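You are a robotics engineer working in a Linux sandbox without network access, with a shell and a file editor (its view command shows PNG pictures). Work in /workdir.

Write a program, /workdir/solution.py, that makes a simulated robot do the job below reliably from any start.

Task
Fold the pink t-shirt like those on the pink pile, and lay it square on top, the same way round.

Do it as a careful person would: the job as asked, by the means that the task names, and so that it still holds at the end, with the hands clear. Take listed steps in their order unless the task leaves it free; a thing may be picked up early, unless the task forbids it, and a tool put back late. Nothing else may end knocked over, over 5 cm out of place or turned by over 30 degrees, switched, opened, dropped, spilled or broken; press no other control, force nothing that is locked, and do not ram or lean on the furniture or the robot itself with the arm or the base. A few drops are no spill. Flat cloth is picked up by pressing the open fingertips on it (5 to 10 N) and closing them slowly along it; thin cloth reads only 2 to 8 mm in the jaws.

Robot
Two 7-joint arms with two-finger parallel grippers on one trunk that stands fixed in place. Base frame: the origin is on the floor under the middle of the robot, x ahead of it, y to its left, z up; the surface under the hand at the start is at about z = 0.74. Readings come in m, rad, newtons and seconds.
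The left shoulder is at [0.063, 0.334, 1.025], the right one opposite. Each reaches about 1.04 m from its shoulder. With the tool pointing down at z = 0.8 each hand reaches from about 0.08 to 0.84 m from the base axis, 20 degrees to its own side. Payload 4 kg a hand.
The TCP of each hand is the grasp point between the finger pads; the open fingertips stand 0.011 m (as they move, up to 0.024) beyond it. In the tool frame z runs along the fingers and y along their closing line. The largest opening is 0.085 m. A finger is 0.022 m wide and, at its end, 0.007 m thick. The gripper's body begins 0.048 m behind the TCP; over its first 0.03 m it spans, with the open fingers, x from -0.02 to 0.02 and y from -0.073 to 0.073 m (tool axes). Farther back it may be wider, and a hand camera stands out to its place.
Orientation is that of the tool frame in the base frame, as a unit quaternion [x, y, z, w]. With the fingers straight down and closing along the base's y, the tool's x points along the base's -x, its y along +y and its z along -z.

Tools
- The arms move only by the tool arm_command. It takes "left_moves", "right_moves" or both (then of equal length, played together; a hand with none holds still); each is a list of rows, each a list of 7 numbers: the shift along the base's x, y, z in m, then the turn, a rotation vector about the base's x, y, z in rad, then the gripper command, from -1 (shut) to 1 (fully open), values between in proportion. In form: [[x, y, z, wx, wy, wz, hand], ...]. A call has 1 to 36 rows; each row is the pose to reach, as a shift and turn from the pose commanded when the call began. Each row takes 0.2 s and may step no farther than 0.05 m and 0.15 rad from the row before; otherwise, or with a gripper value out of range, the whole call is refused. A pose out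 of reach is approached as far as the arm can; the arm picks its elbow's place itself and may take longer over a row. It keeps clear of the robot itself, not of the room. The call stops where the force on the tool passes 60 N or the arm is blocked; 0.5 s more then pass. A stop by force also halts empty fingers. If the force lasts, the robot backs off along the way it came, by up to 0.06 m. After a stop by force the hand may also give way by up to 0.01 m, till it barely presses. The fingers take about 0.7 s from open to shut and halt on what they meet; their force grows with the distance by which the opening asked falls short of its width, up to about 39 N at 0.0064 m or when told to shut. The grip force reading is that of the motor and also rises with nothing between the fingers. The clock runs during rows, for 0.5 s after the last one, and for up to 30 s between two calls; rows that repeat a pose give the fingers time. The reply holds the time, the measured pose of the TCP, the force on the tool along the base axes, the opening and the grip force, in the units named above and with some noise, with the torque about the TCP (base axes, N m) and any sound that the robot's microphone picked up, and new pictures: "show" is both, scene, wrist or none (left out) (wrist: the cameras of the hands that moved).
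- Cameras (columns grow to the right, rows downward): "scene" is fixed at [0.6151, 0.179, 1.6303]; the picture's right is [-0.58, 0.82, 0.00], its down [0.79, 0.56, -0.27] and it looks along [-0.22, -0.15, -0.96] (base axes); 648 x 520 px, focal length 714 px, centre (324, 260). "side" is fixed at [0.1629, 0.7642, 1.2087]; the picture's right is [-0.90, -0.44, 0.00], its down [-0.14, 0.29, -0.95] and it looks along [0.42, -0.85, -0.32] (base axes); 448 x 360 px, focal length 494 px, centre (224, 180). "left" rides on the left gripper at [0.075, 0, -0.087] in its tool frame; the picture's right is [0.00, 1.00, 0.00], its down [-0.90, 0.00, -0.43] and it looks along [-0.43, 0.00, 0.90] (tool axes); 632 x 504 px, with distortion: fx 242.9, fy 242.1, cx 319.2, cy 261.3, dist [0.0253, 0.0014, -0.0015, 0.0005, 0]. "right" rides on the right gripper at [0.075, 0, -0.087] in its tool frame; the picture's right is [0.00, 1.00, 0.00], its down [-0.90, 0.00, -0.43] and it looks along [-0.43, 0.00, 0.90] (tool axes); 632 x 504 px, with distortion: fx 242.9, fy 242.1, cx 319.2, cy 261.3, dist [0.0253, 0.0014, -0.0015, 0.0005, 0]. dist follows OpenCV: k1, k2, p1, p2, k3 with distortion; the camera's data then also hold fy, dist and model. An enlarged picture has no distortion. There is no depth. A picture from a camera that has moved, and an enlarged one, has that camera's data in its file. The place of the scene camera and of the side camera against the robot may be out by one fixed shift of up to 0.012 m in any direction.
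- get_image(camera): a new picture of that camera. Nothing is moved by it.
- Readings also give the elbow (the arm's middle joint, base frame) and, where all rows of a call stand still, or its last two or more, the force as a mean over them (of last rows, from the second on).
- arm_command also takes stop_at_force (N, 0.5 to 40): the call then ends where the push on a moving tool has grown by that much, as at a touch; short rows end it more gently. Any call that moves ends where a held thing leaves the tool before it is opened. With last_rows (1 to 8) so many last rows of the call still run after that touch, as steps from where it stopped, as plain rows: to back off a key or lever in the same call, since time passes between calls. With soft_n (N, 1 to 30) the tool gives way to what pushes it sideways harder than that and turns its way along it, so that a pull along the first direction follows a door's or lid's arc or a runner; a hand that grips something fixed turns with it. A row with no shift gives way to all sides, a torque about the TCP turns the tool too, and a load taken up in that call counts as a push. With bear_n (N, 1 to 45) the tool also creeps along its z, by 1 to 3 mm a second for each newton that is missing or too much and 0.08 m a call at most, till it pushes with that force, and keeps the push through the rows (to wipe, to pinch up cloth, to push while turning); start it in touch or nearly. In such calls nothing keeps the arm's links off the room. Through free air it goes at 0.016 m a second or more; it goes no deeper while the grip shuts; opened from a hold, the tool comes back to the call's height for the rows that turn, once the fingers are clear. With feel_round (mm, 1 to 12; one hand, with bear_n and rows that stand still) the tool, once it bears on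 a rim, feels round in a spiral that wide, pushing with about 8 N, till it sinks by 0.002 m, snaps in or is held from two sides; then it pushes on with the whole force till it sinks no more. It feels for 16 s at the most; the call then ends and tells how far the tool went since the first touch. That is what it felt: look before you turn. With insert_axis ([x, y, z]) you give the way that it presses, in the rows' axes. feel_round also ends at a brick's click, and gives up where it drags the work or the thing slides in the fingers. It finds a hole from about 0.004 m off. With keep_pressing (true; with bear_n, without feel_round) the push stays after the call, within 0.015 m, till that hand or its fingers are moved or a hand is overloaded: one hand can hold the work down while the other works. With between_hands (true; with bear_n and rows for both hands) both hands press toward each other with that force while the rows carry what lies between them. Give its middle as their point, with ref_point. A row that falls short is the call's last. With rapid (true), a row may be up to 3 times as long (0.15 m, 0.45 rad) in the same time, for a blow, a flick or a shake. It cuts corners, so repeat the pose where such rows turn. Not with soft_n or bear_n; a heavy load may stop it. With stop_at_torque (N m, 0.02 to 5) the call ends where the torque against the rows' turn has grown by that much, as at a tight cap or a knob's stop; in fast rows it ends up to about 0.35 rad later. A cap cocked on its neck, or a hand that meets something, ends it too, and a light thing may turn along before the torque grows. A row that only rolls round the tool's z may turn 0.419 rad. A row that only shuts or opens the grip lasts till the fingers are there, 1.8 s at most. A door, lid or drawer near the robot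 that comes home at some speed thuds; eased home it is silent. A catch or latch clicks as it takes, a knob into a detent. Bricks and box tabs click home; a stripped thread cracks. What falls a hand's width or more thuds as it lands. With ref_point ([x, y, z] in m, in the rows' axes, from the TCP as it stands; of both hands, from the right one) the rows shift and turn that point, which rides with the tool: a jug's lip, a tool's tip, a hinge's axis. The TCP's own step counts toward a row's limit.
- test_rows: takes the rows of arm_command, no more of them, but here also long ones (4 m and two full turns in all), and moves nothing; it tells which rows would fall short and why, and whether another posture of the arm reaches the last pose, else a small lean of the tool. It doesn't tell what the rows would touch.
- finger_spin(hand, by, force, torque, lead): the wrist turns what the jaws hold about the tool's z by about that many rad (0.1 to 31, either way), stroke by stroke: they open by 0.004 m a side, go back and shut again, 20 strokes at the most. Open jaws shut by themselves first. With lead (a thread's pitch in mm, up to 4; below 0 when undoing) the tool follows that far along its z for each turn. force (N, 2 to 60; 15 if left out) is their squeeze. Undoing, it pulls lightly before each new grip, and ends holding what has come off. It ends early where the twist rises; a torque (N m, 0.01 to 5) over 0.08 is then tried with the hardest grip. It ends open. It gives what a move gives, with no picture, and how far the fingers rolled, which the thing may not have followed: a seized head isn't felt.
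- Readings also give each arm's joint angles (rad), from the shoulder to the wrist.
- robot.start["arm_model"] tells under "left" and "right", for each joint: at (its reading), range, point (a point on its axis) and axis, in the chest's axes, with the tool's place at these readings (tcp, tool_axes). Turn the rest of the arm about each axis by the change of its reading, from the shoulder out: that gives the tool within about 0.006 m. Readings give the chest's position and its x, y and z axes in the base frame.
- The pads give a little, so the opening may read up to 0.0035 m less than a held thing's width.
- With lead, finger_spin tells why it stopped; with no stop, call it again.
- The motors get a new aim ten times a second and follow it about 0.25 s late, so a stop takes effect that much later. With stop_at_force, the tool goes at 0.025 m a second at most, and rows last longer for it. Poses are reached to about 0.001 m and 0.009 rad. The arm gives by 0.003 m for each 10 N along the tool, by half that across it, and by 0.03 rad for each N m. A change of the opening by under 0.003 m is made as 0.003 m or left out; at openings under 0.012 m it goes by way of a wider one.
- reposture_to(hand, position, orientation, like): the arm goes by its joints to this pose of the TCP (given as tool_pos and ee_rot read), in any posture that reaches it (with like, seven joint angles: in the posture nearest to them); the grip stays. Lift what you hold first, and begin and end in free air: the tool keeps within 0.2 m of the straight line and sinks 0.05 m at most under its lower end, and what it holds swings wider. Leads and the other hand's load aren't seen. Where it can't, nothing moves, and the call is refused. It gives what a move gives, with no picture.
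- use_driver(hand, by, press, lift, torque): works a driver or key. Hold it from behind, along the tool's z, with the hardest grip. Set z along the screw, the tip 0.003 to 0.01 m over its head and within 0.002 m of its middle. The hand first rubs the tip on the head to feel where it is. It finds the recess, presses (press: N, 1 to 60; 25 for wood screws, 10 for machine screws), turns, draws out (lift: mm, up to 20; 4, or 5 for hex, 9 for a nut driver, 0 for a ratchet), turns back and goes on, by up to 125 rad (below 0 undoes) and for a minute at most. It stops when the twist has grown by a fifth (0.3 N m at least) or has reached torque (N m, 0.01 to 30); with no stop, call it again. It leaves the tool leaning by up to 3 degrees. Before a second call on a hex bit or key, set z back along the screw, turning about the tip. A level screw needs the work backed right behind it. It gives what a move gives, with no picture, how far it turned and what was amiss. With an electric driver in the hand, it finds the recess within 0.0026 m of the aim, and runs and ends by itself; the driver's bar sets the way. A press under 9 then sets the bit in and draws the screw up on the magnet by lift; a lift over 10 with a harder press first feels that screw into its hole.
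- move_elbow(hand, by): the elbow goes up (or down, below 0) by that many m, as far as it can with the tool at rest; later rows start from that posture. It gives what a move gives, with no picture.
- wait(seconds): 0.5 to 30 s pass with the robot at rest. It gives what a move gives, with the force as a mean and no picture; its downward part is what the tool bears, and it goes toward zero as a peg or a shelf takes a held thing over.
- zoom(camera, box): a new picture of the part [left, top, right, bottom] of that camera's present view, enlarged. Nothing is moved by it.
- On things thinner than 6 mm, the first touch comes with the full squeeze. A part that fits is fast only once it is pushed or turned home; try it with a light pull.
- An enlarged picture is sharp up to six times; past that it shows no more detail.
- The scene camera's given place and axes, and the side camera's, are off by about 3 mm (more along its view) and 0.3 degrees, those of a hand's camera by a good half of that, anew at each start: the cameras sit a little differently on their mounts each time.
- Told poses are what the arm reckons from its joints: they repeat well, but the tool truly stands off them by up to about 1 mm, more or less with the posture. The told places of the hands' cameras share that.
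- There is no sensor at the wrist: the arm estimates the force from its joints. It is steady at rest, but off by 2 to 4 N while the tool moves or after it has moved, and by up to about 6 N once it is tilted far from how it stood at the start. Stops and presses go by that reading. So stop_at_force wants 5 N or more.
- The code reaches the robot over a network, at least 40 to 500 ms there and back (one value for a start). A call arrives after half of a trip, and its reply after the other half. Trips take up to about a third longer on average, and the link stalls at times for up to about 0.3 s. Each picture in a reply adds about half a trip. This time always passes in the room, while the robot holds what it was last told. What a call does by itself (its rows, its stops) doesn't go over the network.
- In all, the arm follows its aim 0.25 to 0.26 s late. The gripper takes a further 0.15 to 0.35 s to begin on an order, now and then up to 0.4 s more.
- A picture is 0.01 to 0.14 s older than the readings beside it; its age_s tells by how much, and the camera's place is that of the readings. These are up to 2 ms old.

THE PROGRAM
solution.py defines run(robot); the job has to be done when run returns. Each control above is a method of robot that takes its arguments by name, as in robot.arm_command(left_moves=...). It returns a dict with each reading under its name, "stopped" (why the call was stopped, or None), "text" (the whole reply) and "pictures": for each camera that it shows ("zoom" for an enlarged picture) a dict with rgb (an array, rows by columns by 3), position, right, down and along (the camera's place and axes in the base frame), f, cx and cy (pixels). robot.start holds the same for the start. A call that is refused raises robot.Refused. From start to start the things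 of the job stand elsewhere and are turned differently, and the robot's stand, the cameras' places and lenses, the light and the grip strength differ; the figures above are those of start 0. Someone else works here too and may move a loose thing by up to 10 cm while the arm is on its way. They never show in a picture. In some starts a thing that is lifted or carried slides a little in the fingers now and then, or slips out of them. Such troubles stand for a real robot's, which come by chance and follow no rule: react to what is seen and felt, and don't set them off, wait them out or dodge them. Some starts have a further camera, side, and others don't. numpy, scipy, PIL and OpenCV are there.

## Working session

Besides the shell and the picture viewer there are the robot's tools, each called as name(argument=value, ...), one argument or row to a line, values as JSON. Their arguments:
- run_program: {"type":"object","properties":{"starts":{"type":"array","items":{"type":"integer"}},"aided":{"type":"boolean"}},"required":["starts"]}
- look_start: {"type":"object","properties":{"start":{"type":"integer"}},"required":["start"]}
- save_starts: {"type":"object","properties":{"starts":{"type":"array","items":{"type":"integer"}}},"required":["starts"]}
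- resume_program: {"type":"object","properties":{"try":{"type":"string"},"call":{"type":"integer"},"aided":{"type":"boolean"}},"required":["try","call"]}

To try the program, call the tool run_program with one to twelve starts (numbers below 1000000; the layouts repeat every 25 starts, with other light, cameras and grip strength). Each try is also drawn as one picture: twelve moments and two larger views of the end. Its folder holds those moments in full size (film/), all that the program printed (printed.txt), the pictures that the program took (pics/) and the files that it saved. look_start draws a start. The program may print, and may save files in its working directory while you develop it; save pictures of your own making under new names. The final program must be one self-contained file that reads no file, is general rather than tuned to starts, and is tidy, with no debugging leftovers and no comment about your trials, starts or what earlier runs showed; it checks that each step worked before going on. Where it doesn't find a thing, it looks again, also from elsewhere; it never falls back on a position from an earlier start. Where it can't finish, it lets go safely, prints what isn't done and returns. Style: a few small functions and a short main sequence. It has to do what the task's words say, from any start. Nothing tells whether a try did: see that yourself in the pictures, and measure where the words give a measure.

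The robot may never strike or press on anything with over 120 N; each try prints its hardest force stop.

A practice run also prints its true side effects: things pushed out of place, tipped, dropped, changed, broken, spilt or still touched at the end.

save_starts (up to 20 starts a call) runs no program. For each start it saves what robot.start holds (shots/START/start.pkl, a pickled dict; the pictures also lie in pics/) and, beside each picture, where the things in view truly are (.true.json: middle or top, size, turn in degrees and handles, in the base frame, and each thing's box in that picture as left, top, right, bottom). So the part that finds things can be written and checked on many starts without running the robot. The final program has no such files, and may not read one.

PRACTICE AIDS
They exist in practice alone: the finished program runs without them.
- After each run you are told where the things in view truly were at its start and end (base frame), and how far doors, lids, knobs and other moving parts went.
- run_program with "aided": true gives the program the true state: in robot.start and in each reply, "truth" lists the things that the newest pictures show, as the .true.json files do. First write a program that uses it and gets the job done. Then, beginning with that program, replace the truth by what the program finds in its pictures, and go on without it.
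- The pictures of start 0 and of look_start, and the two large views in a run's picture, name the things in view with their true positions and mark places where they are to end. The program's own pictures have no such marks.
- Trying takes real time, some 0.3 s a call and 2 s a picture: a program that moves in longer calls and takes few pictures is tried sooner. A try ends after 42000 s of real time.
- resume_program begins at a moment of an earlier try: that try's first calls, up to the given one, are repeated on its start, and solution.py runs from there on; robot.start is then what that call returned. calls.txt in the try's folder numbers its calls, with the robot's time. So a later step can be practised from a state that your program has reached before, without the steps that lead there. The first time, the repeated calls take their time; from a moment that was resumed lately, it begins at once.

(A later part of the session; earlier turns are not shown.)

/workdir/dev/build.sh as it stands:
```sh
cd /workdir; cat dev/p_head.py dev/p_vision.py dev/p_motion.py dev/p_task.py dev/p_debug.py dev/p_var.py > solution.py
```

```bash
cd /workdir && cat dev/end.py && python3 dev/end.py 011 | tail -30; ls runs | tail -14
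```

```text
"""python3 dev/end.py RUN starts : picture over the pile at the check, with the pile's visible outline"""
from lays import *
run=sys.argv[1]; starts=[int(s) for s in sys.argv[2].split(',')] if len(sys.argv)>2 and sys.argv[2] else None
ims=[]; half=.175; n=385
for s,d in dirs(run,starts):
    L=open(d+'/log.txt').read(); F=[f for g in groups(d) for f in g]
    for m in re.finditer('^check.*',L,re.M):
        k=len(re.findall(r"get_image \{'camera': '(?:left|right)'",L[:m.start()]))
        f=np.array(eval(re.findall(r'^pile (\[[^]]*\])',L[:m.start()],re.M)[-1]))
        p=min((loadpic(x) for x in F[k-2:k]),key=lambda p:np.linalg.norm(p['position'][:2]-f[:2]))
        g=(np.indices((n,n)).transpose(1,2,0)[...,::-1]-n/2)*(1,-1)*2*half/n
        P=np.dstack([placed(f,g),np.full((n,n),0.795)])-p['position']
        X,Y,Z=[P@np.array(p[k]) for k in ('right','down','along')]; X,Y=X/Z,Y/Z; r=1+p['dist'][0]*(X*X+Y*Y)
        im=cv2.remap(p['rgb'],(p['cx']+p['f']*X*r).astype(np.float32),(p['cy']+p['fy']*Y*r).astype(np.float32),cv2.INTER_CUBIC)[:,:,::-1].copy()
        cv2.polylines(im,[np.round(rectangle(np.array([.21,.238]))*n/2/half+n/2).astype(np.int32)],True,(0,255,0),1); label(im,f'{s}'); ims.append(im)
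        t=re.findall(r'truth (\[\[.*?\]\]) (\[.*?\]) ([\d.]+) ([\d.]+) (\[\[.*\]\])',L[:m.start()])
        V=re.search(r'^variant \d+ (.*)',L,re.M)
        print(s,*(eval(V.group(1)).values() if V else ()),'|',m.group(0)[6:])
        if t:
            t=t[-1]; own=np.array(eval(t[0])); 
            print('      top',t[3],'open',t[2],'hem',*[np.round([*within(f,c[:2]),c[2]],3).tolist() for c in own[:2]],'neck',np.round([*within(f,eval(t[1])[:2]),eval(t[1])[2]],3).tolist())
cv2.imwrite('/workdir/tmp/a.png',mont(ims,4))
0 0.096 0.088 0 False 0.002 hop 0.008 0.03 0.0 | [-0.109, -0.139] [0.123, 0.116] [-0.002, -0.025] 0.052 0.003
      top 0.825 open 0.29 hem [-0.051, 0.072, 0.787] [0.11, 0.05, 0.742] neck [-0.01, 0.095, 0.783]
1 0.096 0.088 1 True 0.002 spin 0.014 0.03 0.0 | [-0.122, -0.148] [0.13, 0.126] [-0.005, -0.019] 0.057 0.003
      top 0.827 open 0.32 hem [-0.08, 0.029, 0.783] [0.118, 0.003, 0.748] neck [-0.007, 0.109, 0.783]
2 0.096 0.088 0 True 0.008 hop 0.008 0.03 0.5 | [-0.115, -0.14] [0.136, 0.113] [-0.005, -0.034] 0.053 0.004
      top 0.825 open 0.29 hem [-0.061, 0.074, 0.783] [0.1, 0.073, 0.759] neck [-0.007, 0.094, 0.783]
3 0.096 0.08 1 False 0.008 hop 0.008 0.06 0.5 | [-0.119, -0.134] [0.123, 0.126] [0.006, -0.012] 0.053 0.004
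      top 0.819 open 0.29 hem [-0.087, 0.122, 0.788] [0.065, 0.073, 0.79] neck [0.013, 0.114, 0.782]
5 0.096 0.08 0 True 0.002 hop 0.014 0.03 0.0 | [-0.122, -0.147] [0.11, 0.125] [-0.024, -0.021] 0.053 0.003
      top 0.82 open 0.3 hem [-0.037, 0.059, 0.785] [0.09, 0.05, 0.789] neck [-0.024, 0.105, 0.783]
7 0.096 0.08 1 True 0.002 spin 0.008 0.03 0.0 | [-0.106, -0.128] [0.129, 0.122] [-0.004, -0.022] 0.052 0.003
      top 0.819 open 0.29 hem [-0.069, 0.084, 0.798] [0.101, 0.047, 0.748] neck [-0.015, 0.104, 0.782]
10 0.091 0.088 0 False 0.008 hop 0.008 0.03 0.5 | [-0.109, -0.126] [0.115, 0.128] [-0.013, -0.008] 0.051 0.004
      top 0.825 open 0.28 hem [-0.053, 0.094, 0.79] [0.102, 0.058, 0.784] neck [-0.01, 0.119, 0.778]
12 0.091 0.088 1 True 0.008 hop 0.014 0.06 0.5 | [-0.102, -0.134] [0.117, 0.118] [0.009, -0.021] 0.048 0.004
      top 0.823 open 0.27 hem [-0.053, 0.087, 0.786] [0.098, 0.062, 0.785] neck [0.015, 0.104, 0.783]
15 0.091 0.08 0 True 0.008 hop 0.014 0.03 0.5 | [-0.117, -0.141] [0.125, 0.12] [-0.012, -0.024] 0.05 0.003
      top 0.826 open 0.28 hem [-0.062, 0.082, 0.793] [0.111, 0.06, 0.78] neck [-0.02, 0.102, 0.783]
19 0.091 0.08 1 False 0.002 spin 0.008 0.03 0.0 | [-0.105, -0.131] [0.112, 0.129] [-0.003, -0.011] 0.047 0.004
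      top 0.83 open 0.27 hem [-0.05, 0.063, 0.783] [0.053, 0.054, 0.798] neck [0.007, 0.115, 0.782]
21 0.091 0.088 0 True 0.002 hop 0.008 0.03 0.0 | [-0.096, -0.13] [0.118, 0.123] [0.002, -0.011] 0.048 0.004
      top 0.823 open 0.27 hem [-0.064, 0.103, 0.794] [0.093, 0.086, 0.785] neck [0.017, 0.116, 0.783]
24 0.091 0.08 1 True 0.008 hop 0.008 0.06 0.5 | [-0.11, -0.134] [0.126, 0.126] [-0.012, -0.016] 0.051 0.004
      top 0.828 open 0.3 hem [-0.071, 0.066, 0.795] [0.102, 0.049, 0.76] neck [-0.019, 0.11, 0.783]
010_start5
010_start6
011_start0
011_start1
011_start10
011_start12
011_start15
011_start19
011_start2
011_start21
011_start24
011_start3
011_start5
011_start7
```

View /workdir/tmp/a.png

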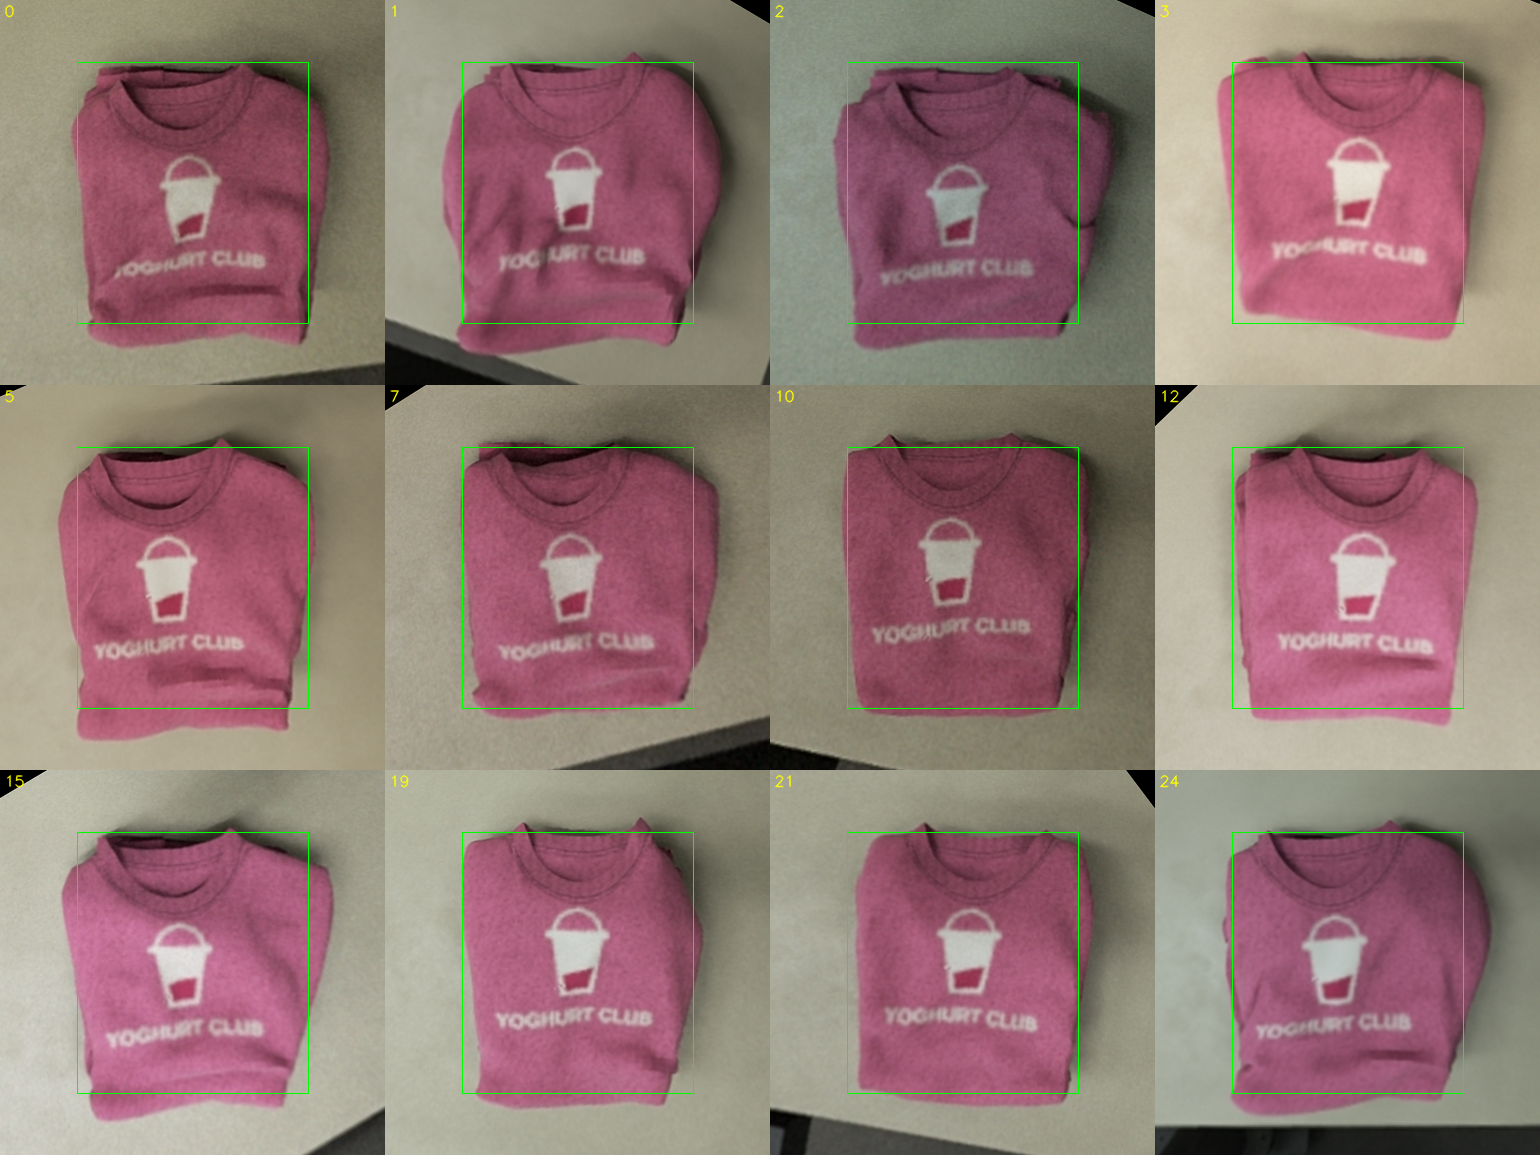

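```bash
cd /workdir && for s in 10 21 0 15; do echo == $s; grep -E "^(   truth \[\[|fold|packet|swing|stack|check|frame)" runs/011_start$s/log.txt | python3 -c "
import sys,re
for l in sys.stdin:
    if l.startswith('   truth'):
        m=re.search(r'\] ([\d.]+) ([\d.]+) \[\[',l); print('  open',m.group(1),'top',m.group(2), end=';')
    else: print('\n',l[:70].strip(),end='')
"; echo; done; ls runs/011_start21 runs/011_start21/film
```

```text
== 10
  open 0.2 top 0.82;  open 0.4 top 0.888;  open 0.62 top 0.767;  open 0.94 top 0.768;  open 0.95 top 0.771;
 fold [0.585, -0.001, 0.741, -0.082, 0.012, 0.002, 0.0] [0.283, 0.085,  open 0.72 top 0.767;
 frame [0.748, 0.21, -0.057] 0.005 [0.506, 0.307, -0.049] [0.361, 0.499
 fold [0.624, 0.441, 0.742, -0.056, 0.002, -0.004, 0.0] [0.291, 0.395,  open 0.49 top 0.774;
 frame [0.736, 0.209, -0.022] 0.004 [0.492, 0.213, -0.019] [0.187, 0.5]
 fold [0.285, 0.277, 0.752, -1.598, -0.02, -0.7, 0.0] [0.27, 0.166, 0.7  open 0.25 top 0.777;
 packet [0.648, 0.208, -3.1] [0.193, 0.243] 0.918
 swing 1.6 [6.08, 6.03, 6.293, 2.296, 2.294, 3.348]  open 0.25 top 0.776;
 packet [0.556, 0.121, -1.537] [0.199, 0.247] 0.894
 stack 1.756  open 0.08 top 1.043;  open 0.08 top 1.043;  open 0.28 top 0.825;
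 check [-0.109, -0.126] [0.115, 0.128] [-0.013, -0.008] 0.051 0.004
== 21
  open 0.2 top 0.82;  open 0.31 top 0.892;  open 0.58 top 0.786;  open 0.95 top 0.763;  open 0.96 top 0.762;
 fold [0.306, -0.263, 0.742, 0.032, 0.004, -0.006, 0.0] [0.622, -0.327,  open 0.73 top 0.764;
 frame [0.753, -0.089, 0.036] 0.006 [0.501, -0.016, 0.073] [0.367, 0.49
 fold [0.303, 0.032, 0.743, 0.034, 0.1, 0.004, 0.0] [0.601, 0.134, 0.74  open 0.52 top 0.776;
 frame [0.749, -0.092, 0.026] 0.006 [0.506, -0.104, 0.034] [0.207, 0.49
 fold [0.291, -0.055, 0.749, -1.546, 0.018, -0.607, 0.0] [0.288, -0.178  open 0.27 top 0.776;
 packet [0.647, -0.099, -3.142] [0.212, 0.244] 0.932
 swing -1.3 [2.688, 2.208, 2.124, 5.476, 6.037, 5.314]  open 0.27 top 0.777;
 packet [0.551, -0.038, 1.834] [0.216, 0.236] 0.919
 stack -1.656  open 0.08 top 1.041;  open 0.09 top 1.041;  open 0.27 top 0.823;
 check [-0.096, -0.13] [0.118, 0.123] [0.002, -0.011] 0.048 0.004  open 0.28 top 0.823;
== 0
  open 0.2 top 0.82;  open 0.28 top 0.882;  open 0.59 top 0.77;  open 0.86 top 0.782;  open 0.95 top 0.763;
 fold [0.374, -0.006, 0.742, -0.102, 0.001, -0.012, 0.0] [0.682, -0.105  open 0.72 top 0.77;
 frame [0.849, 0.103, -0.104] 0.005 [0.612, 0.21, -0.096] [0.366, 0.493
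 fold [0.743, 0.343, 0.746, -0.104, 0.397, -0.035, 0.0] [0.435, 0.284,  open 0.52 top 0.787;
 frame [0.846, 0.095, -0.109] 0.004 [0.604, 0.121, -0.107] [0.204, 0.49
 fold [0.405, 0.207, 0.743, 1.46, 0.006, -0.0, 0.0] [0.387, 0.087, 0.74  open 0.27 top 0.779;
 packet [0.744, 0.105, 3.075] [0.209, 0.242] 0.907
 swing 1.3 [6.17, 5.252, 5.037, 2.391, 2.477, 4.362]  open 0.26 top 0.778;
 packet [0.651, 0.048, -1.92] [0.208, 0.236] 0.912
 stack 1.795  open 0.1 top 1.051;  open 0.1 top 1.051;  open 0.29 top 0.825;
 check [-0.109, -0.139] [0.123, 0.116] [-0.002, -0.025] 0.052 0.003
== 15
  open 0.2 top 0.82;  open 0.27 top 0.885;  open 0.59 top 0.776;  open 0.95 top 0.764;  open 0.94 top 0.765;
 fold [0.395, -0.104, 0.743, -0.026, 0.004, -0.012, 0.0] [0.687, -0.179  open 0.7 top 0.769;
 frame [0.843, 0.044, -0.025] 0.005 [0.604, 0.136, -0.039] [0.356, 0.48
 fold [0.719, 0.273, 0.741, -0.022, -0.004, 0.004, 0.0] [0.399, 0.192,  open 0.47 top 0.78;
 frame [0.837, 0.036, -0.023] 0.003 [0.597, 0.044, -0.035] [0.193, 0.48
 fold [0.388, 0.108, 0.744, 1.545, 0.0, 0.006, 0.0] [0.389, -0.021, 0.7  open 0.24 top 0.79;
 packet [0.739, 0.042, 3.072] [0.195, 0.233] 0.918
 swing 1.3 [5.543, 4.928, 4.358, 2.33, 3.262, 5.475]  open 0.25 top 0.781;
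 packet [0.65, -0.007, -1.893] [0.193, 0.237] 0.901
 stack 1.352  open 0.1 top 1.051;  open 0.1 top 1.052;  open 0.28 top 0.826;
 check [-0.117, -0.141] [0.125, 0.12] [-0.012, -0.024] 0.05 0.003
runs/011_start21:
calls.txt
film
film.png
log.txt
pics
printed.txt
solution.py

runs/011_start21/film:
00_0s.png
01_26s.png
02_49s.png
03_68s.png
04_88s.png
05_107s.png
06_131s.png
07_155s.png
08_196s.png
09_242s.png
10_279s.png
11_320s.png
```

View /workdir/runs/011_start21/film.png

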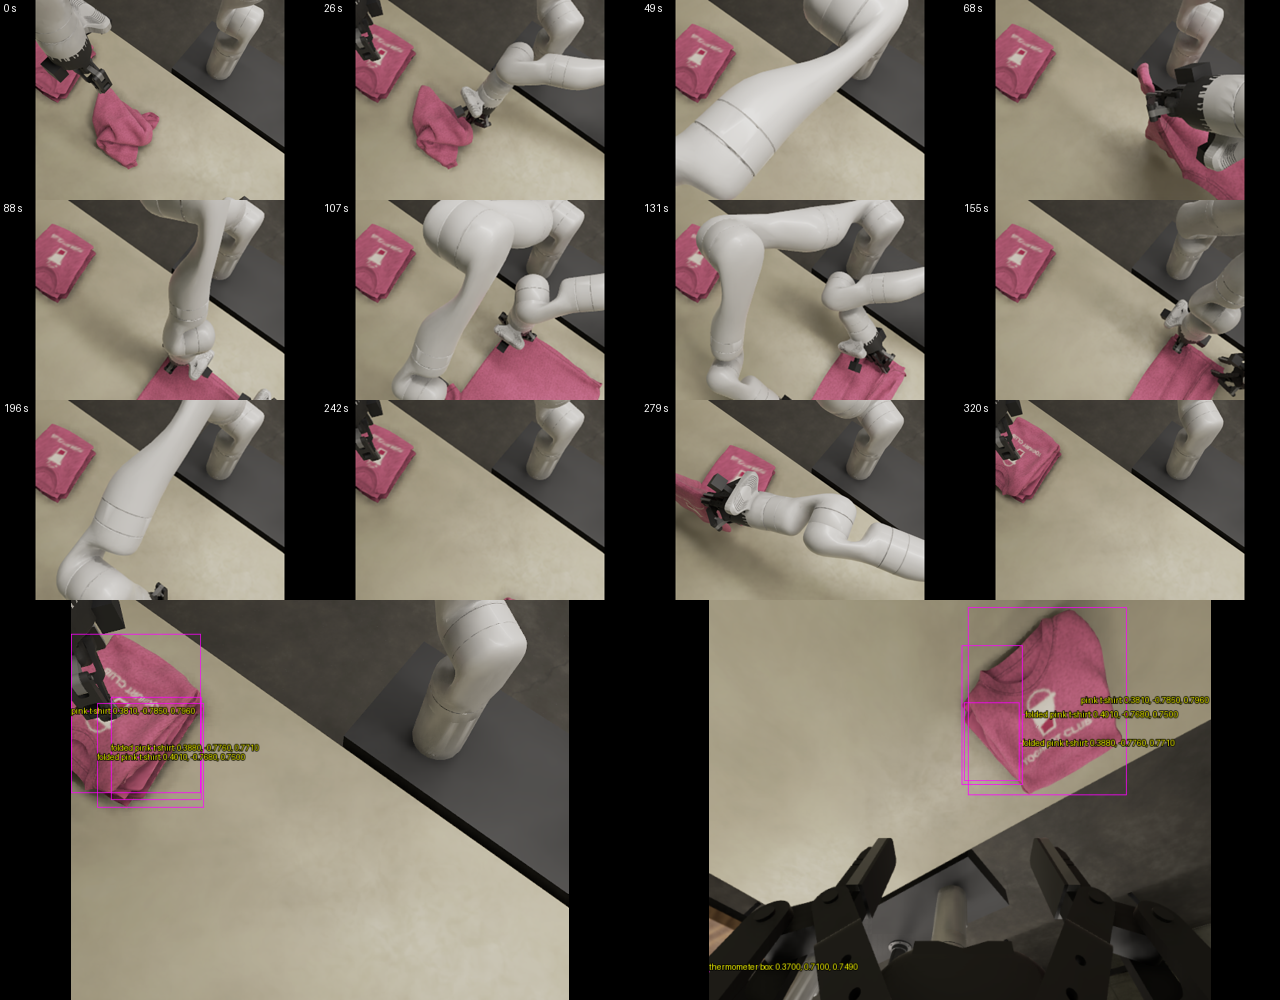

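```bash
cd /workdir && cat dev/pk.py; python3 dev/pk.py 011 0,2,7,10,12,21 'packet@0,packet@1' 0.17 4; python3 - <<'E'
import json,glob
f=sorted(glob.glob('/workdir/shots/21/pics/*.true.json'))
for x in f[:4]:
    d=json.load(open(x)); d=d if isinstance(d,list) else d.get('things',d)
    print(x,[(t.get('name'),t.get('centre') or t.get('top')) for t in d])
E
```

```text
"""python3 dev/pk.py RUN starts marker[,marker] half : stitched looks that follow log markers"""
from lays import *
run=sys.argv[1]; starts=[int(s) for s in sys.argv[2].split(',')] if sys.argv[2] else None
marks=sys.argv[3].split(','); half=float(sys.argv[4]); cols=int(sys.argv[5]); n=min(1560//cols,390); ims=[]
for s,d in dirs(run,starts):
    L=open(d+'/log.txt').read(); pile=np.array(eval(re.search(r'^pile (\[[^]]*\])',L,re.M).group(1)))
    for mk in marks:
        mk,_,k=mk.partition('@'); found=looks_after(d,mk)
        try: found=[found[int(k)]] if k else found
        except IndexError: found=[]
        if not found: ims.append(np.zeros((n,n,3),np.uint8))
        for g,rest in found:
            pics=[loadpic(f) for f in g]; m=largest(View(pics,.755,pile).cloth)
            if not m.any(): ims.append(np.zeros((n,n,3),np.uint8)); continue
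            c=(cells_of(m).min(axis=0)+cells_of(m).max(axis=0))/2
            im=stitched(pics,c,half,n,.755); label(im,f'{s} {mk} #{os.path.basename(g[0])[:3]}'); ims.append(im)
cv2.imwrite('/workdir/tmp/a.png',mont(ims,cols))
/workdir/shots/21/pics/000_left.true.json [('pink t-shirt', [0.435, -0.467, 0.766]), ('folded pink t-shirt', [0.4, -0.796, 0.771]), ('folded pink t-shirt', [0.412, -0.784, 0.75])]
/workdir/shots/21/pics/000_right.true.json [('pink t-shirt', [0.435, -0.467, 0.766]), ('folded pink t-shirt', [0.4, -0.796, 0.771]), ('folded pink t-shirt', [0.412, -0.784, 0.75])]
/workdir/shots/21/pics/000_scene.true.json [('pink t-shirt', [0.435, -0.467, 0.766]), ('folded pink t-shirt', [0.4, -0.796, 0.771]), ('folded pink t-shirt', [0.412, -0.784, 0.75])]
/workdir/shots/21/pics/000_side.true.json [('pink t-shirt', [0.435, -0.467, 0.766]), ('folded pink t-shirt', [0.4, -0.796, 0.771]), ('folded pink t-shirt', [0.412, -0.784, 0.75])]
```

View /workdir/tmp/a.png

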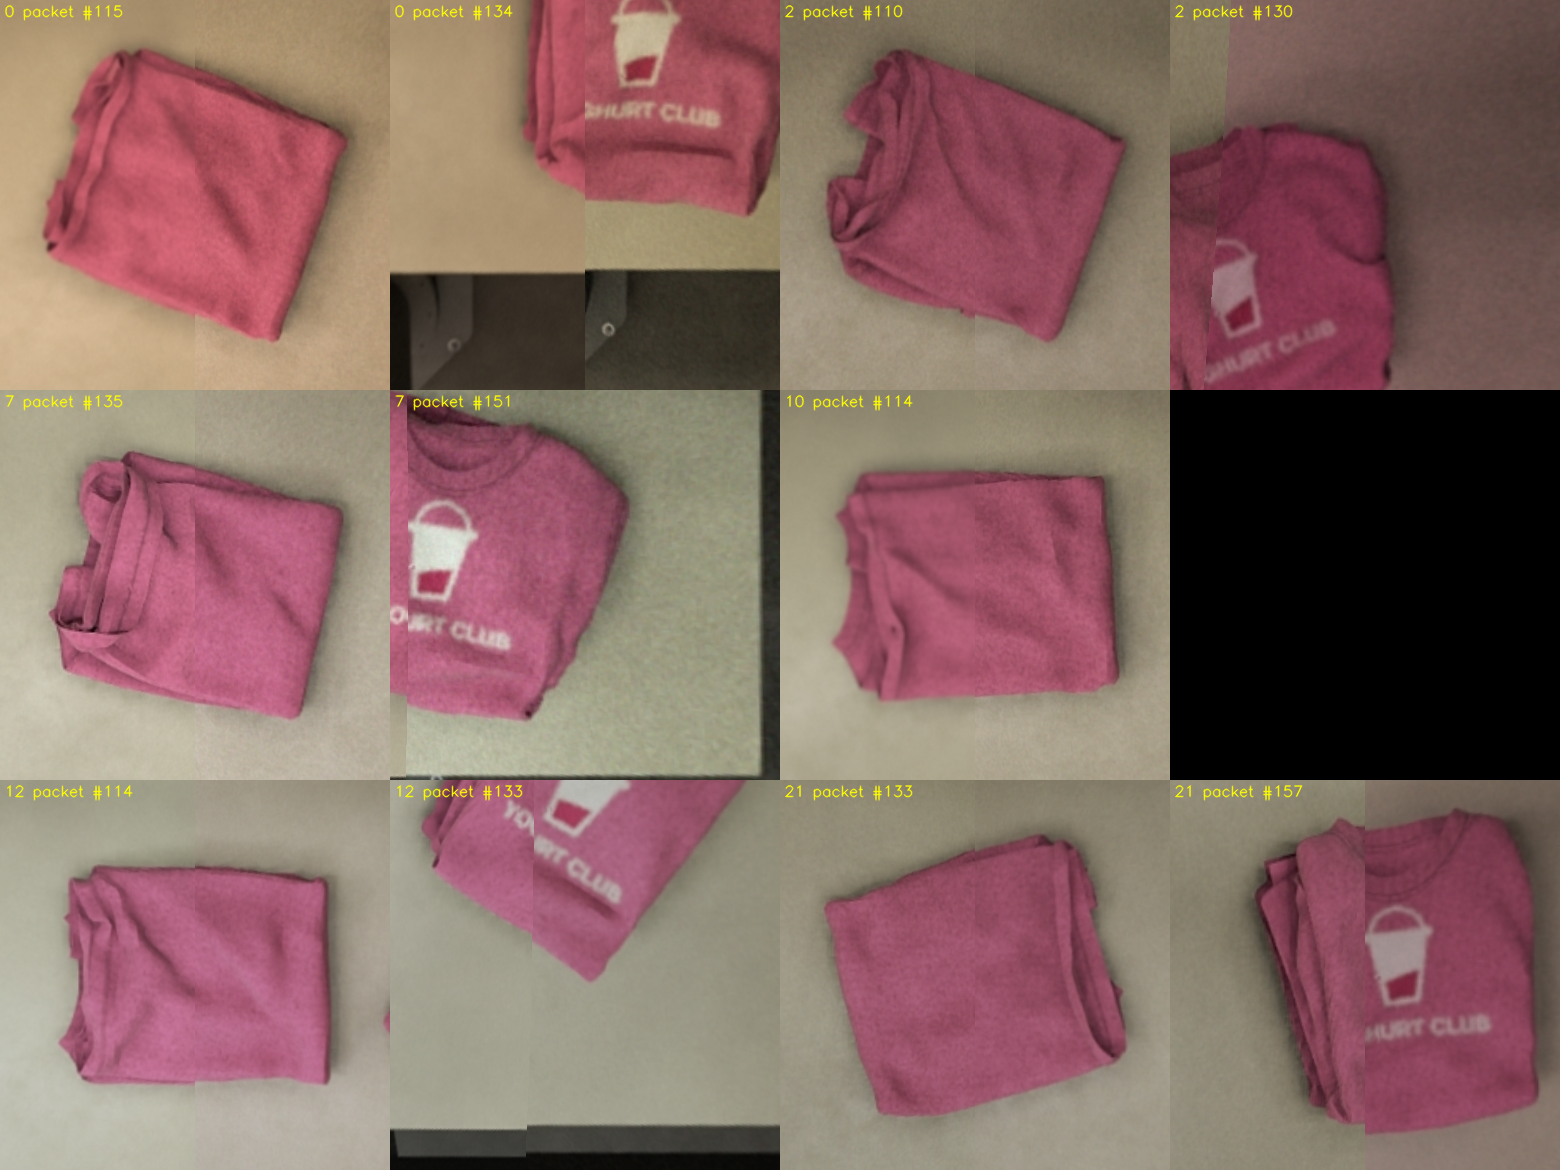

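```bash
cd /workdir && awk '/^swing/,0' runs/011_start21/log.txt | grep -v "truth" | cut -c1-420 | head -70
```

```text
swing -1.3 [2.688, 2.208, 2.124, 5.476, 6.037, 5.314]
#83 t=174.7 real=1227 rows=13 rapid | l:[0.5732, 0.0317, 0.9643] F[1.3, -1.2, -1.3] w0.0612 e[0.29, -0.01, 1.13] q7 -3.058 | r:[0.5802, -0.2225, 0.9596] F[1.0, -1.0, -0.3] w0.0605 e[0.32, -0.48, 1.32] q7 1.063  NOTE left hand out of reach, approached as far as the arm can: row 7 (row 7: joint 6, 7 at its end (1 is at the shoulder); short by 0.006 m and 0.07 rad)
#84 move_elbow {'hand': 'left', 'by': np.float64(0.23139861908043022)}
#85 move_elbow {'hand': 'right', 'by': np.float64(0.08137340421341731)}
#86 t=179.5 real=1230 rows=7 rapid | l:[0.5721, 0.032, 0.9642] F[0.7, -2.0, -0.6] w0.0403 e[0.29, -0.01, 1.13] q7 -3.061 | r:[0.5739, -0.215, 0.9434] F[2.2, -0.3, -0.4] w0.0403 e[0.29, -0.37, 1.37] q7 1.518  NOTE left hand out of reach, approached as far as the arm can: row 1 (row 1: joint 6, 7 at its end (1 is at the shoulder); short by 0.019 m and 0.209 rad)
#87 move_elbow {'hand': 'left', 'by': np.float64(0.2324372090759594)}
#88 t=181.4 real=1231 rows=2 | l:[0.5714, 0.0337, 0.9798] F[0.8, -1.2, -0.9] w0.0403 e[0.29, -0.0, 1.15] q7 -3.063  NOTE left hand out of reach, approached as far as the arm can: row 1 (row 1: joint 6, 7 at its end (1 is at the shoulder); short by 0.009 m and 0.0 rad)
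REPOSTURE clock: 196.1
left_tool_pos: [0.4205, 0.6197, 1.1044]
left_ee_rot: [0.955, 0.297, -0.001, -0.001]
left_force: [0.3, -0.5, -2.4]
left_torque: [-0.01, 0.05, -0.05]
left_grip_width: 0.0403
left_grasp_force: 0.0
left_joint angles: [-0.297, 0.387, 0.607, 1.239, -0.213, 1.58, 0.264]
left_elbow: [0.213, 0.384, 1.413]
right_tool_pos: [0.5739, -0.215, 0.9434]
right_ee_rot: [0.7, 0.698, 0.108, -0.107]
right_force: [1.1, -1.3, -1.0]
right_torque: [0.07, 0.22, 0.02]
right_grip_width: 0.0403
right_grasp_force: 0.0
right_joint angles: [-0.152, 0.609, -0.321, 1.435, -0.136, 1.089, 1.518]
right_elbow: [0.2949,
#89 reposture_to {'hand': 'left', 'position': [0.42, 0.62, 1.1045], 'orientation': [0.955336489125606, 0.29552020666133955, 0.0, 0.0], 'like': [0.67, 0.918, -0.286, 0.524, 0.229, 1.716, 0.0]}
#90 t=197.2 real=1239 rows=2 | r:[0.573, -0.2151, 1.0143] F[1.8, -0.6, -1.7] w0.0403 e[0.27, -0.37, 1.39] q7 1.477 
REPOSTURE clock: 201.4
left_tool_pos: [0.4203, 0.6199, 1.1043]
left_ee_rot: [0.955, 0.297, -0.001, -0.001]
left_force: [0.5, -0.2, -2.0]
left_torque: [-0.05, 0.03, -0.02]
left_grip_width: 0.0403
left_grasp_force: 0.0
left_joint angles: [-0.297, 0.387, 0.607, 1.239, -0.213, 1.58, 0.264]
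left_elbow: [0.213, 0.384, 1.413]
right_tool_pos: [0.4206, -0.6202, 1.1043]
right_ee_rot: [0.956, -0.295, -0.001, 0.0]
right_force: [0.1, -0.1, -0.3]
right_torque: [-0.08, 0.16, -0.03]
right_grip_width: 0.0403
right_grasp_force: 0.2
right_joint angles: [-0.234, 0.405, 0.724, 1.241, -0.264, 1.592, 0.314]
right_elbow: [0.22
#91 reposture_to {'hand': 'right', 'position': [0.42, -0.62, 1.1045], 'orientation': [0.955336489125606, -0.29552020666133955, 0.0, 0.0], 'like': [0.108, 0.276, 0.747, 1.464, -0.188, 1.473, 0.0]}
#92 t=205.3 real=1243 rows=11 rapid | l:[0.5351, -0.0241, 0.8453] F[0.6, -0.6, -0.9] w0.0403 e[0.27, 0.08, 1.29] q7 -1.911 | r:[0.5344, -0.1748, 0.847] F[2.3, -1.4, -1.4] w0.0403 e[0.33, -0.35, 1.35] q7 1.995 
#93 t=206.7 real=1252 rows=3 | l:[0.5352, -0.0237, 0.7721] F[0.5, -1.1, 0.8] w0.0403 e[0.29, 0.06, 1.26] q7 -1.878 | r:[0.5345, -0.1753, 0.7733] F[1.0, -1.5, 2.4] w0.0403 e[0.37, -0.36, 1.31] q7 2.121 
#94 t=208.6 real=1291 rows=6 bear_n | l:[0.5549, -0.0254, 0.772] F[-2.2, -1.2, 7.9] w0.0058 e[0.3, 0.06, 1.25] q7 -1.874 | r:[0.5537, -0.1721, 0.7735] F[-0.1, -1.7, 6.8] w0.0047 e[0.38, -0.35, 1.3] q7 2.086 
#95 t=214.2 real=1411 rows=21 | l:[0.5968, 0.083, 0.7755] F[-0.4, -0.7, 1.1] w0.005 e[0.36, 0.17, 1.27] q7 -0.588 | r:[0.4609, 0.0364, 0.7751] F[2.1, -2.3, 5.1] w0.004 e[0.41, -0.33, 1.25] q7 0.977 
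#96 t=217.2 real=1466 rows=1 | l:[0.5962, 0.0832, 0.773] F[0.5, 0.8, -0.7] w0.0353 e[0.36, 0.17, 1.27] q7 -0.583 | r:[0.4614, 0.0373, 0.7774] F[2.3, -1.4, 1.5] w0.0356 e[0.41, -0.33, 1.26] q7 0.976 
#97 t=218.5 real=1482 rows=2 | l:[0.5963, 0.0833, 0.8589] F[-0.3, -0.7, -1.0] w0.0353 e[0.33, 0.18, 1.31] q7 -0.6 | r:[0.4499, 0.0182, 0.8473] F[2.9, -0.4, -1.5] w0.0353 e[0.34, -0.34, 1.34] q7 1.21 
#98 t=223.0 real=1484 rows=8 rapid | l:[0.5568, 0.145, 1.0649] F[0.9, -0.7, -1.2] w0.0792 e[0.34, 0.37, 1.34] q7 0.538 | r:[0.525, -0.1509, 1.0305] F[2.1, -1.3, -1.3] w0.0788 e[0.45, -0.44, 1.15] q7 3.061  NOTE right hand out of reach, approached as far as the arm can: row 7 (row 7: joint 6, 7 at its end (1 is at the shoulder); short by 0.044 m and 0.175 rad)
#99 move_elbow {'hand': 'left', 'by': np.float64(0.07309328444310513)}
#100 move_elbow {'hand': 'right', 'by': np.float64(0.28531477426768626)}
#101 t=228.0 real=1487 rows=2 rapid | l:[0.5535, 0.1502, 1.0794] F[0.9, 0.5, -1.7] w0.0853 e[0.27, 0.29, 1.38] q7 1.005 | r:[0.5244, -0.1518, 1.0305] F[1.3, -1.0, -1.3] w0.085 e[0.45, -0.44, 1.15] q7 3.06  NOTE right hand out of reach, approached as far as the arm can: row 1 (row 1: joint 6, 7 at its end (1 is at the shoulder); short by 0.044 m and 0.175 rad)
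#102 move_elbow {'hand': 'right', 'by': np.float64(0.2856261032708993)}
#103 t=229.8 real=1488 rows=1 | r:[0.5244, -0.1518, 1.0305] F[1.3, -1.0, -1.3] w0.085 e[0.45, -0.44, 1.15] q7 3.06 
REPOSTURE clock: 242.2
left_tool_pos: [0.5536, 0.1501, 1.0794]
left_ee_rot: [0.747, -0.665, 0.001, 0.002]
left_force: [1.2, 0.2, -1.9]
left_torque: [-0.06, 0.08, -0.03]
left_grip_width: 0.0853
left_grasp_force: 0.0
left_joint angles: [0.192, 0.546, -0.302, 1.037, 0.15, 1.58, 1.005]
left_elbow: [0.2739, 0.294, 1.385]
right_tool_pos: [0.42, -0.6202, 1.1041]
right_ee_rot: [0.956, -0.295, 0.0, 0.001]
right_force: [-0.2, -0.5, 0.3]
right_torque: [0.07, 0.05, -0.11]
right_grip_width: 0.085
```

```bash
cd /workdir && for d in runs/011_start*; do echo $d $(grep -c move_elbow $d/log.txt) notes $(grep -c NOTE $d/log.txt) maxq7 $(grep -o "q7 -\?[0-9.]*" $d/log.txt | tr -d - | cut -d' ' -f2 | sort -n | tail -3 | tr '\n' ' '); done; grep -h NOTE runs/011_start{0,1,2,3,5,7,10,12,15,19,24}/log.txt | sed 's/.*NOTE//' | cut -c1-170 | sort | uniq -c | sort -rn | head -30; cat dev/mk.sh; wc -l dev/mock.py
```

```text
runs/011_start0 5 notes 0 maxq7 2.215 2.443 2.475
runs/011_start1 7 notes 0 maxq7 2.552 2.562 2.564
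runs/011_start10 8 notes 0 maxq7 3.007 3.079 3.081
runs/011_start12 5 notes 0 maxq7 2.559 2.595 2.628
runs/011_start15 6 notes 0 maxq7 1.843 1.852 1.857
runs/011_start19 8 notes 1 maxq7 3.054 3.061 3.07
runs/011_start2 3 notes 0 maxq7 2.676 2.702 2.709
runs/011_start21 10 notes 7 maxq7 3.061 3.061 3.063
runs/011_start24 4 notes 0 maxq7 2.815 2.967 3.046
runs/011_start3 8 notes 0 maxq7 2.087 2.651 2.744
runs/011_start5 4 notes 0 maxq7 1.831 1.831 1.957
runs/011_start7 4 notes 0 maxq7 2.634 2.85 2.902
      1  right hand out of reach, approached as far as the arm can: row 9 (row 9: joint 7 at its end (1 is at the shoulder); short by 0.017 m and 0.0 rad)
cd /workdir; sh dev/build.sh; mkdir -p tmp/a tmp/b; rm -f tmp/a/log.txt tmp/b/log.txt
(cd tmp/a; python3 ../../dev/mock.py $1 > ../m1.txt 2>&1) & (cd tmp/b; python3 ../../dev/mock.py $2 > ../m2.txt 2>&1); wait; cat tmp/m1.txt tmp/m2.txt
102 dev/mock.py
```

```bash
cd /workdir && cat dev/mock.py; for s in 10 24; do echo == $s; grep -B3 -A2 -E "q7 -?(2\.[89]|3\.)" runs/011_start$s/log.txt | grep -v truth | sed -E 's/F\[[^]]*\] //g; s/real=[0-9]+ //' | cut -c1-230 | head -24; done
```

```text
"""Kinematic stand-in with drawn pictures: catches coding errors, unreachable poses and near collisions."""
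import pickle, numpy as np, json, glob, cv2, sys, time
from scipy.spatial.transform import Rotation as Rot
sys.path.insert(0, '/workdir'); import solution as M
PINK = (220, 110, 160)
class Mock:
    class Refused(Exception): pass
    def __init__(s, n):
        s.start = pickle.load(open(f'/workdir/shots/{n}/start.pkl', 'rb'))
        T = [t for f in glob.glob(f'/workdir/shots/{n}/pics/*.true.json') for t in json.load(open(f))['things']]
        p = ([t for t in T if 'yaw' in t] + [dict(centre=[.66, -.53], yaw=-90)])[0]; s.pile = np.array([*p['centre'][:2], np.radians(p['yaw'] + 90)])
        s.st = dict(s.start); pics = [s.start['pictures'][h] for h in M.HANDS]
        c = M.cells_of(M.find_table(pics)); x0, y1 = c[:, 0].min(), c[:, 1].max()
        s.table = M.polygon(np.array([(x0, y1), (x0 + .8, y1), (x0 + .8, y1 - 1.3), (x0, y1 - 1.3)]))
        h = [t for t in T if 'own_corners' in t][0]; c, sl = np.array(h['centre'][:2]), np.array(h['own_corners'][2][:2])
        s.shirt = (np.linalg.norm(np.moveaxis(np.indices(M.GRID), 0, -1) * M.CELL + M.ORIGIN - c, axis=2) < 0.08) | M.polygon(M.placed(np.array([*sl, M.angle(sl - c)]), [(-.02, 0), (.02, 0), (.02, -.12), (-.02, -.12)]))
        s.print = s.shirt & False
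        s.shut = {h: False for h in M.HANDS}; s.stage = 0; s.worst = (1, 1); s.grab = {}; s.npic = 0
    def tip(s, h): return np.array(s.st[h + '_tool_pos']) + M.TIP * Rot.from_quat(s.st[h + '_ee_rot']).apply([0, 0, 1])
    def pose(s, p, R, w):
        z = R.apply([0, 0, 1]); l = M.unit(z[:2]) * np.arccos(np.clip(-z[2], -1, 1))
        yaw = M.angle((Rot.from_rotvec([-l[1], l[0], 0]) * R).apply([1, 0, 0]))
        return np.r_[p + M.TIP * z, yaw, l, w]
    def arm_command(s, **kw):
        s.st = dict(s.st); k = 3 if kw.get('rapid') else 1; track = {}; s.st['stopped'] = None
        n = len(kw.get('left_moves') or kw.get('right_moves')); assert 1 <= n <= 36
        if 'stop_at_force' in kw and len(kw) > 2:
            n = n // 2 + 1; s.st['stopped'] = 'force'
        for h in M.HANDS:
            rows = (kw.get(h + '_moves') or [[0] * 6 + [-1 if s.shut[h] else s.st[h + '_grip_width'] / 0.0425 - 1]] * n)[:n]
            p0, r0 = np.array(s.st[h + '_tool_pos']), Rot.from_quat(s.st[h + '_ee_rot']); prev = np.zeros(7); track[h] = []
            q = list(s.st[h + '_joint angles']); last = s.pose(p0, r0, 0)
            for r in map(np.array, rows):
                assert np.linalg.norm(r[:3] - prev[:3]) <= 0.05 * k + 1e-9, 'step'
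                assert (Rot.from_rotvec(r[3:6]) * Rot.from_rotvec(prev[3:6]).inv()).magnitude() <= 0.15 * k, 'turn'
                prev = r; R = Rot.from_rotvec(r[3:6]) * r0; P = s.pose(p0 + r[:3], R, (r[6] + 1) * 0.0425)
                q[6] -= M.SIDE[h] * M.wrap(P[3] - M.azimuth(h, P) - last[3] + M.azimuth(h, last)); last = P
                if abs(q[6]) > 2.75: print('   !! q7', h, round(q[6], 2))
                track[h].append(M.arm_shape(h, P))
            s.st[h + '_tool_pos'] = list(p0 + r[:3]); s.st[h + '_ee_rot'] = list(R.as_quat()); s.st[h + '_grip_width'] = max(0.004, (r[6] + 1) * 0.0425)
            s.st[h + '_joint angles'] = q; s.st[h + '_elbow'] = track[h][-1][1][0, M.ELBOW, :3]
            if r[6] < -0.99 and not s.shut[h]: s.grab[h] = s.tip(h)[:2]
            track[h + 'open'] = s.shut[h] and r[6] > -0.99; s.shut[h] = r[6] < -0.99
        slack = min(t[0][0] for h in M.HANDS for t in track[h]); gap = min(M.gaps_between(a[1], b[1])[0, 0] for a, b in zip(track['left'], track['right']))
        if slack < -0.005 or gap < 0.01: print('   !! stage', s.stage, 't', round(s.st['clock'], 1), 'slack', round(slack, 3), 'gap', round(gap, 3), np.round(s.tip('left'), 2), np.round(s.tip('right'), 2))
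        if track['leftopen'] or track['rightopen']: s.released([h for h in M.HANDS if track[h + 'open']])
        s.st['clock'] += n * 0.2 + 0.8; s.before = getattr(s, 'now', None); s.now = (s.tip('left') + s.tip('right'))[:2] / 2
        if n > 3 and not s.st['stopped']: s.came = M.unit(s.now - s.before) if s.before is not None else None
        return s.st
    def released(s, hands):
        s.stage += 1; L, R = s.tip('left')[:2], s.tip('right')[:2]; mid = (L + R) / 2
        if s.stage == 1:
            f = np.array([0, 0, 0.0]); a, b = np.array([-0.255, -0.14]), np.array([0.15, -0.46])
            f[2] = M.angle(L - R) - M.angle(M.placed(f, a) - M.placed(f, b)); f[:2] = L - M.placed(f, a)
            s.shirt = M.polygon(M.placed(f, M.OUTLINE[4:-1]))
        elif s.stage == 2:
            s.shirt = M.polygon(M.placed(s.flat, M.OUTLINE + (0, s.pull)))
            s.stage += not s.pull
        elif s.stage == 3:
            s.shirt = M.polygon(M.placed(s.flat, M.OUTLINE))
        elif s.stage >= 7:
            if len(hands) == 2:
                g = (s.grab['left'] + s.grab['right']) / 2; f0 = np.array([*g, M.angle(s.grab['left'] - s.grab['right'])]); f1 = np.array([*mid, M.angle(L - R)])
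                s.shirt = M.polygon(M.placed(f1, M.within(f0, M.contour(s.shirt))))
        elif len(hands) == 2 or s.stage <= 6:
            g = np.mean([s.grab[h] for h in hands], axis=0); c = (g + mid) / 2; way = M.unit(mid - g)
            P = M.cells_of(s.shirt); d = (P - c) @ way; P = P - 2 * np.minimum(d, 0)[:, None] * way
            m = np.zeros(M.GRID, bool); m[tuple(np.round(M.to_cell(P)).astype(int).T)] = True; s.shirt = M.ndimage.binary_closing(m, iterations=2)
    def get_image(s, camera):
        R = Rot.from_quat(s.st[camera + '_ee_rot']); p = dict(s.start['pictures'][camera]); p['dist'] = np.zeros(5)
        p['position'] = np.array(s.st[camera + '_tool_pos']) + R.apply([0.075, 0, -0.087])
        p['right'], p['down'], p['along'] = R.apply([[0, 1, 0], [-0.903, 0, -0.429], [-0.429, 0, 0.903]])
        v, u = np.indices((504, 632)); ray = ((u - p['cx']) / p['f'])[..., None] * p['right'] + ((v - p['cy']) / p['fy'])[..., None] * p['down'] + p['along']
        at = lambda z: (p['position'] + ray * ((z - p['position'][2]) / np.minimum(ray[..., 2], -1e-3))[..., None])[..., :2]
        rgb = np.full((504, 632, 3), 60, np.uint8); P = at(0.745); L = lambda m, P: M.lookup(m.astype(float), P) > 0.5
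        rgb[L(s.table, P)] = (170, 150, 120); shirt = s.shirt
        held = [h for h in M.HANDS if s.shut[h]]
        if s.stage == 0 and held:
            t = s.tip(held[0])[:2]; w = M.TRAIL
            shirt = M.polygon(M.placed(np.array([*t, w]), np.array([(0, 0), (.06, -.3), (0, -.43), (-.06, -.3)])))
        rgb[L(shirt & ~s.print, P)] = PINK; rgb[L(s.print, P)] = 240; Q = M.within(s.pile, at(0.781))
        rgb[(abs(Q) < M.FOLDED / 2).all(axis=2)] = PINK
        rgb[((abs(Q - (0, -0.07)) < (0.06, 0.015)).all(axis=2) | (abs(Q - (0, -0.02)) < (0.02, 0.02)).all(axis=2))] = 240
        s.npic += 1
        return {**s.st, 'pictures': {camera: {**p, 'rgb': rgb}}}
_push = M.Job.push_pile
def push(job, by):
    _push(job, by); job.arms.robot.r.pile[:2] = job.pile[:2]; print('   pushed', by)
M.Job.push_pile = push
_spin = M.Job.spin_round
def spin(job, way):
    m = job.arms.robot.r; look = job.look; job.look = lambda *a: None; r = _spin(job, way); job.look = look
    c = M.cells_of(m.shirt).mean(axis=0); m.shirt = M.polygon(M.placed(np.array([*c, r]), M.within(np.array([*c, way]), M.contour(m.shirt)))); m.stage += 1
    job.look(c); return r
M.Job.spin_round = spin
_plan = M.Job.plan_flat
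def plan(job, *a):
    r = _plan(job, *a); job.arms.robot.r.flat = r[0]; job.arms.robot.r.pull = M.PULL; return r
M.Job.plan_flat = plan
if __name__ == '__main__':
    for n in sys.argv[1:]:
        t = time.time(); m = Mock(int(n)); print('== start', n); M.run(m); print('   pile err', np.round(m.pile[:2] - m.tip('right')[:2], 2), 'clock', round(m.st['clock']), 'stage', m.stage, 'pics', m.npic, 'cpu', round(time.time() - t))
== 10
#64 t=118.6 rows=3 | l:[0.6238, 0.4605, 0.7703] w0.0399 e[0.4, 0.36, 1.27] q7 0.511 | r:[0.3106, 0.3928, 0.7694] w0.0409 e[0.25, 0.03, 1.13] q7 1.513 
#65 t=120.3 rows=6 bear_n | l:[0.6235, 0.4412, 0.766] w0.0028 e[0.4, 0.35, 1.27] q7 0.483 | r:[0.2986, 0.3865, 0.7687] w0.0021 e[0.24, 0.03, 1.15] q7 1.553 
fold [0.624, 0.441, 0.742, -0.056, 0.002, -0.004, 0.0] [0.291, 0.395, 0.747, 2.333, -0.34, 0.367, 0.0] [0.608, 0.176, 0.758, -0.056, 0.053, 0.698, 0.0] [0.282, 0.251, 0.758, 2.333, -0.308, 0.919, 0.0]
#66 t=125.0 rows=13 | l:[0.6062, 0.1598, 0.773] w0.0028 e[0.33, 0.04, 1.17] q7 -0.515 | r:[0.288, 0.2307, 0.7676] w0.0021 e[0.47, -0.26, 1.1] q7 3.081 
#67 t=126.4 rows=1 | l:[0.6064, 0.1596, 0.7741] w0.0353 e[0.33, 0.04, 1.17] q7 -0.515 | r:[0.2877, 0.2311, 0.7689] w0.0353 e[0.47, -0.26, 1.1] q7 3.079 
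#68 t=127.5 rows=2 | l:[0.6039, 0.1336, 0.8426] w0.0347 e[0.32, 0.05, 1.2] q7 -0.48 | r:[0.2979, 0.1989, 0.8291] w0.0347 e[0.44, -0.28, 1.2] q7 2.822 
#69 t=131.2 rows=9 rapid | l:[0.5108, 0.4015, 1.1195] w0.0851 e[0.21, 0.49, 1.38] q7 1.299 | r:[0.4972, 0.0312, 1.1228] w0.0847 e[0.22, -0.14, 1.36] q7 1.052 
#70 move_elbow {'hand': 'left', 'by': np.float64(0.060138178930483996)}
--
#100 get_image {'camera': 'scene'}
#101 t=199.2 rows=14 | l:[0.3266, -0.159, 0.8218] w0.0053 e[0.04, 0.02, 1.31] q7 -3.007 | r:[0.3643, -0.3003, 0.8222] w0.0056 e[0.17, -0.64, 1.29] q7 1.065 
#102 t=200.6 rows=1 | l:[0.3265, -0.1591, 0.8216] w0.0353 e[0.04, 0.02, 1.31] q7 -3.004 | r:[0.3632, -0.3008, 0.8211] w0.0347 e[0.17, -0.64, 1.29] q7 1.063 
#103 t=201.8 rows=2 | l:[0.3059, -0.1597, 0.8963] w0.0353 e[0.03, 0.06, 1.35] q7 -2.901 | r:[0.3572, -0.3186, 0.9015] w0.0347 e[0.09, -0.66, 1.29] q7 1.223 
#104 t=206.0 rows=15 rapid | l:[0.4523, 0.0735, 1.1201] w0.0847 e[0.36, 0.35, 1.32] q7 0.319 | r:[0.4729, -0.2863, 1.1248] w0.0851 e[0.23, -0.46, 1.38] q7 0.97 
#105 move_elbow {'hand': 'left', 'by': np.float64(0.12064767755116133)}
== 24
#112 t=255.6 rows=1 | l:[0.4216, 0.6216, 1.1047] w0.0347 e[0.13, 0.51, 1.4] q7 -0.222 
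#113 t=256.8 rows=2 | l:[0.4216, 0.6216, 1.185] w0.0347 e[0.15, 0.51, 1.4] q7 -0.18 
#114 t=258.7 rows=1 rapid | l:[0.4216, 0.6218, 1.1049] w0.085 e[0.13, 0.51, 1.4] q7 -0.22 
#115 t=261.3 rows=1 | r:[0.5625, -0.3405, 1.0914] w0.0347 e[0.25, -0.31, 1.4] q7 -3.046 
#116 t=262.6 rows=2 | r:[0.5621, -0.3405, 1.1715] w0.0347 e[0.27, -0.29, 1.39] q7 -2.967 
#117 t=265.0 rows=4 rapid | r:[0.4218, -0.6175, 1.1016] w0.085 e[0.23, -0.37, 1.41] q7 -2.815 
```

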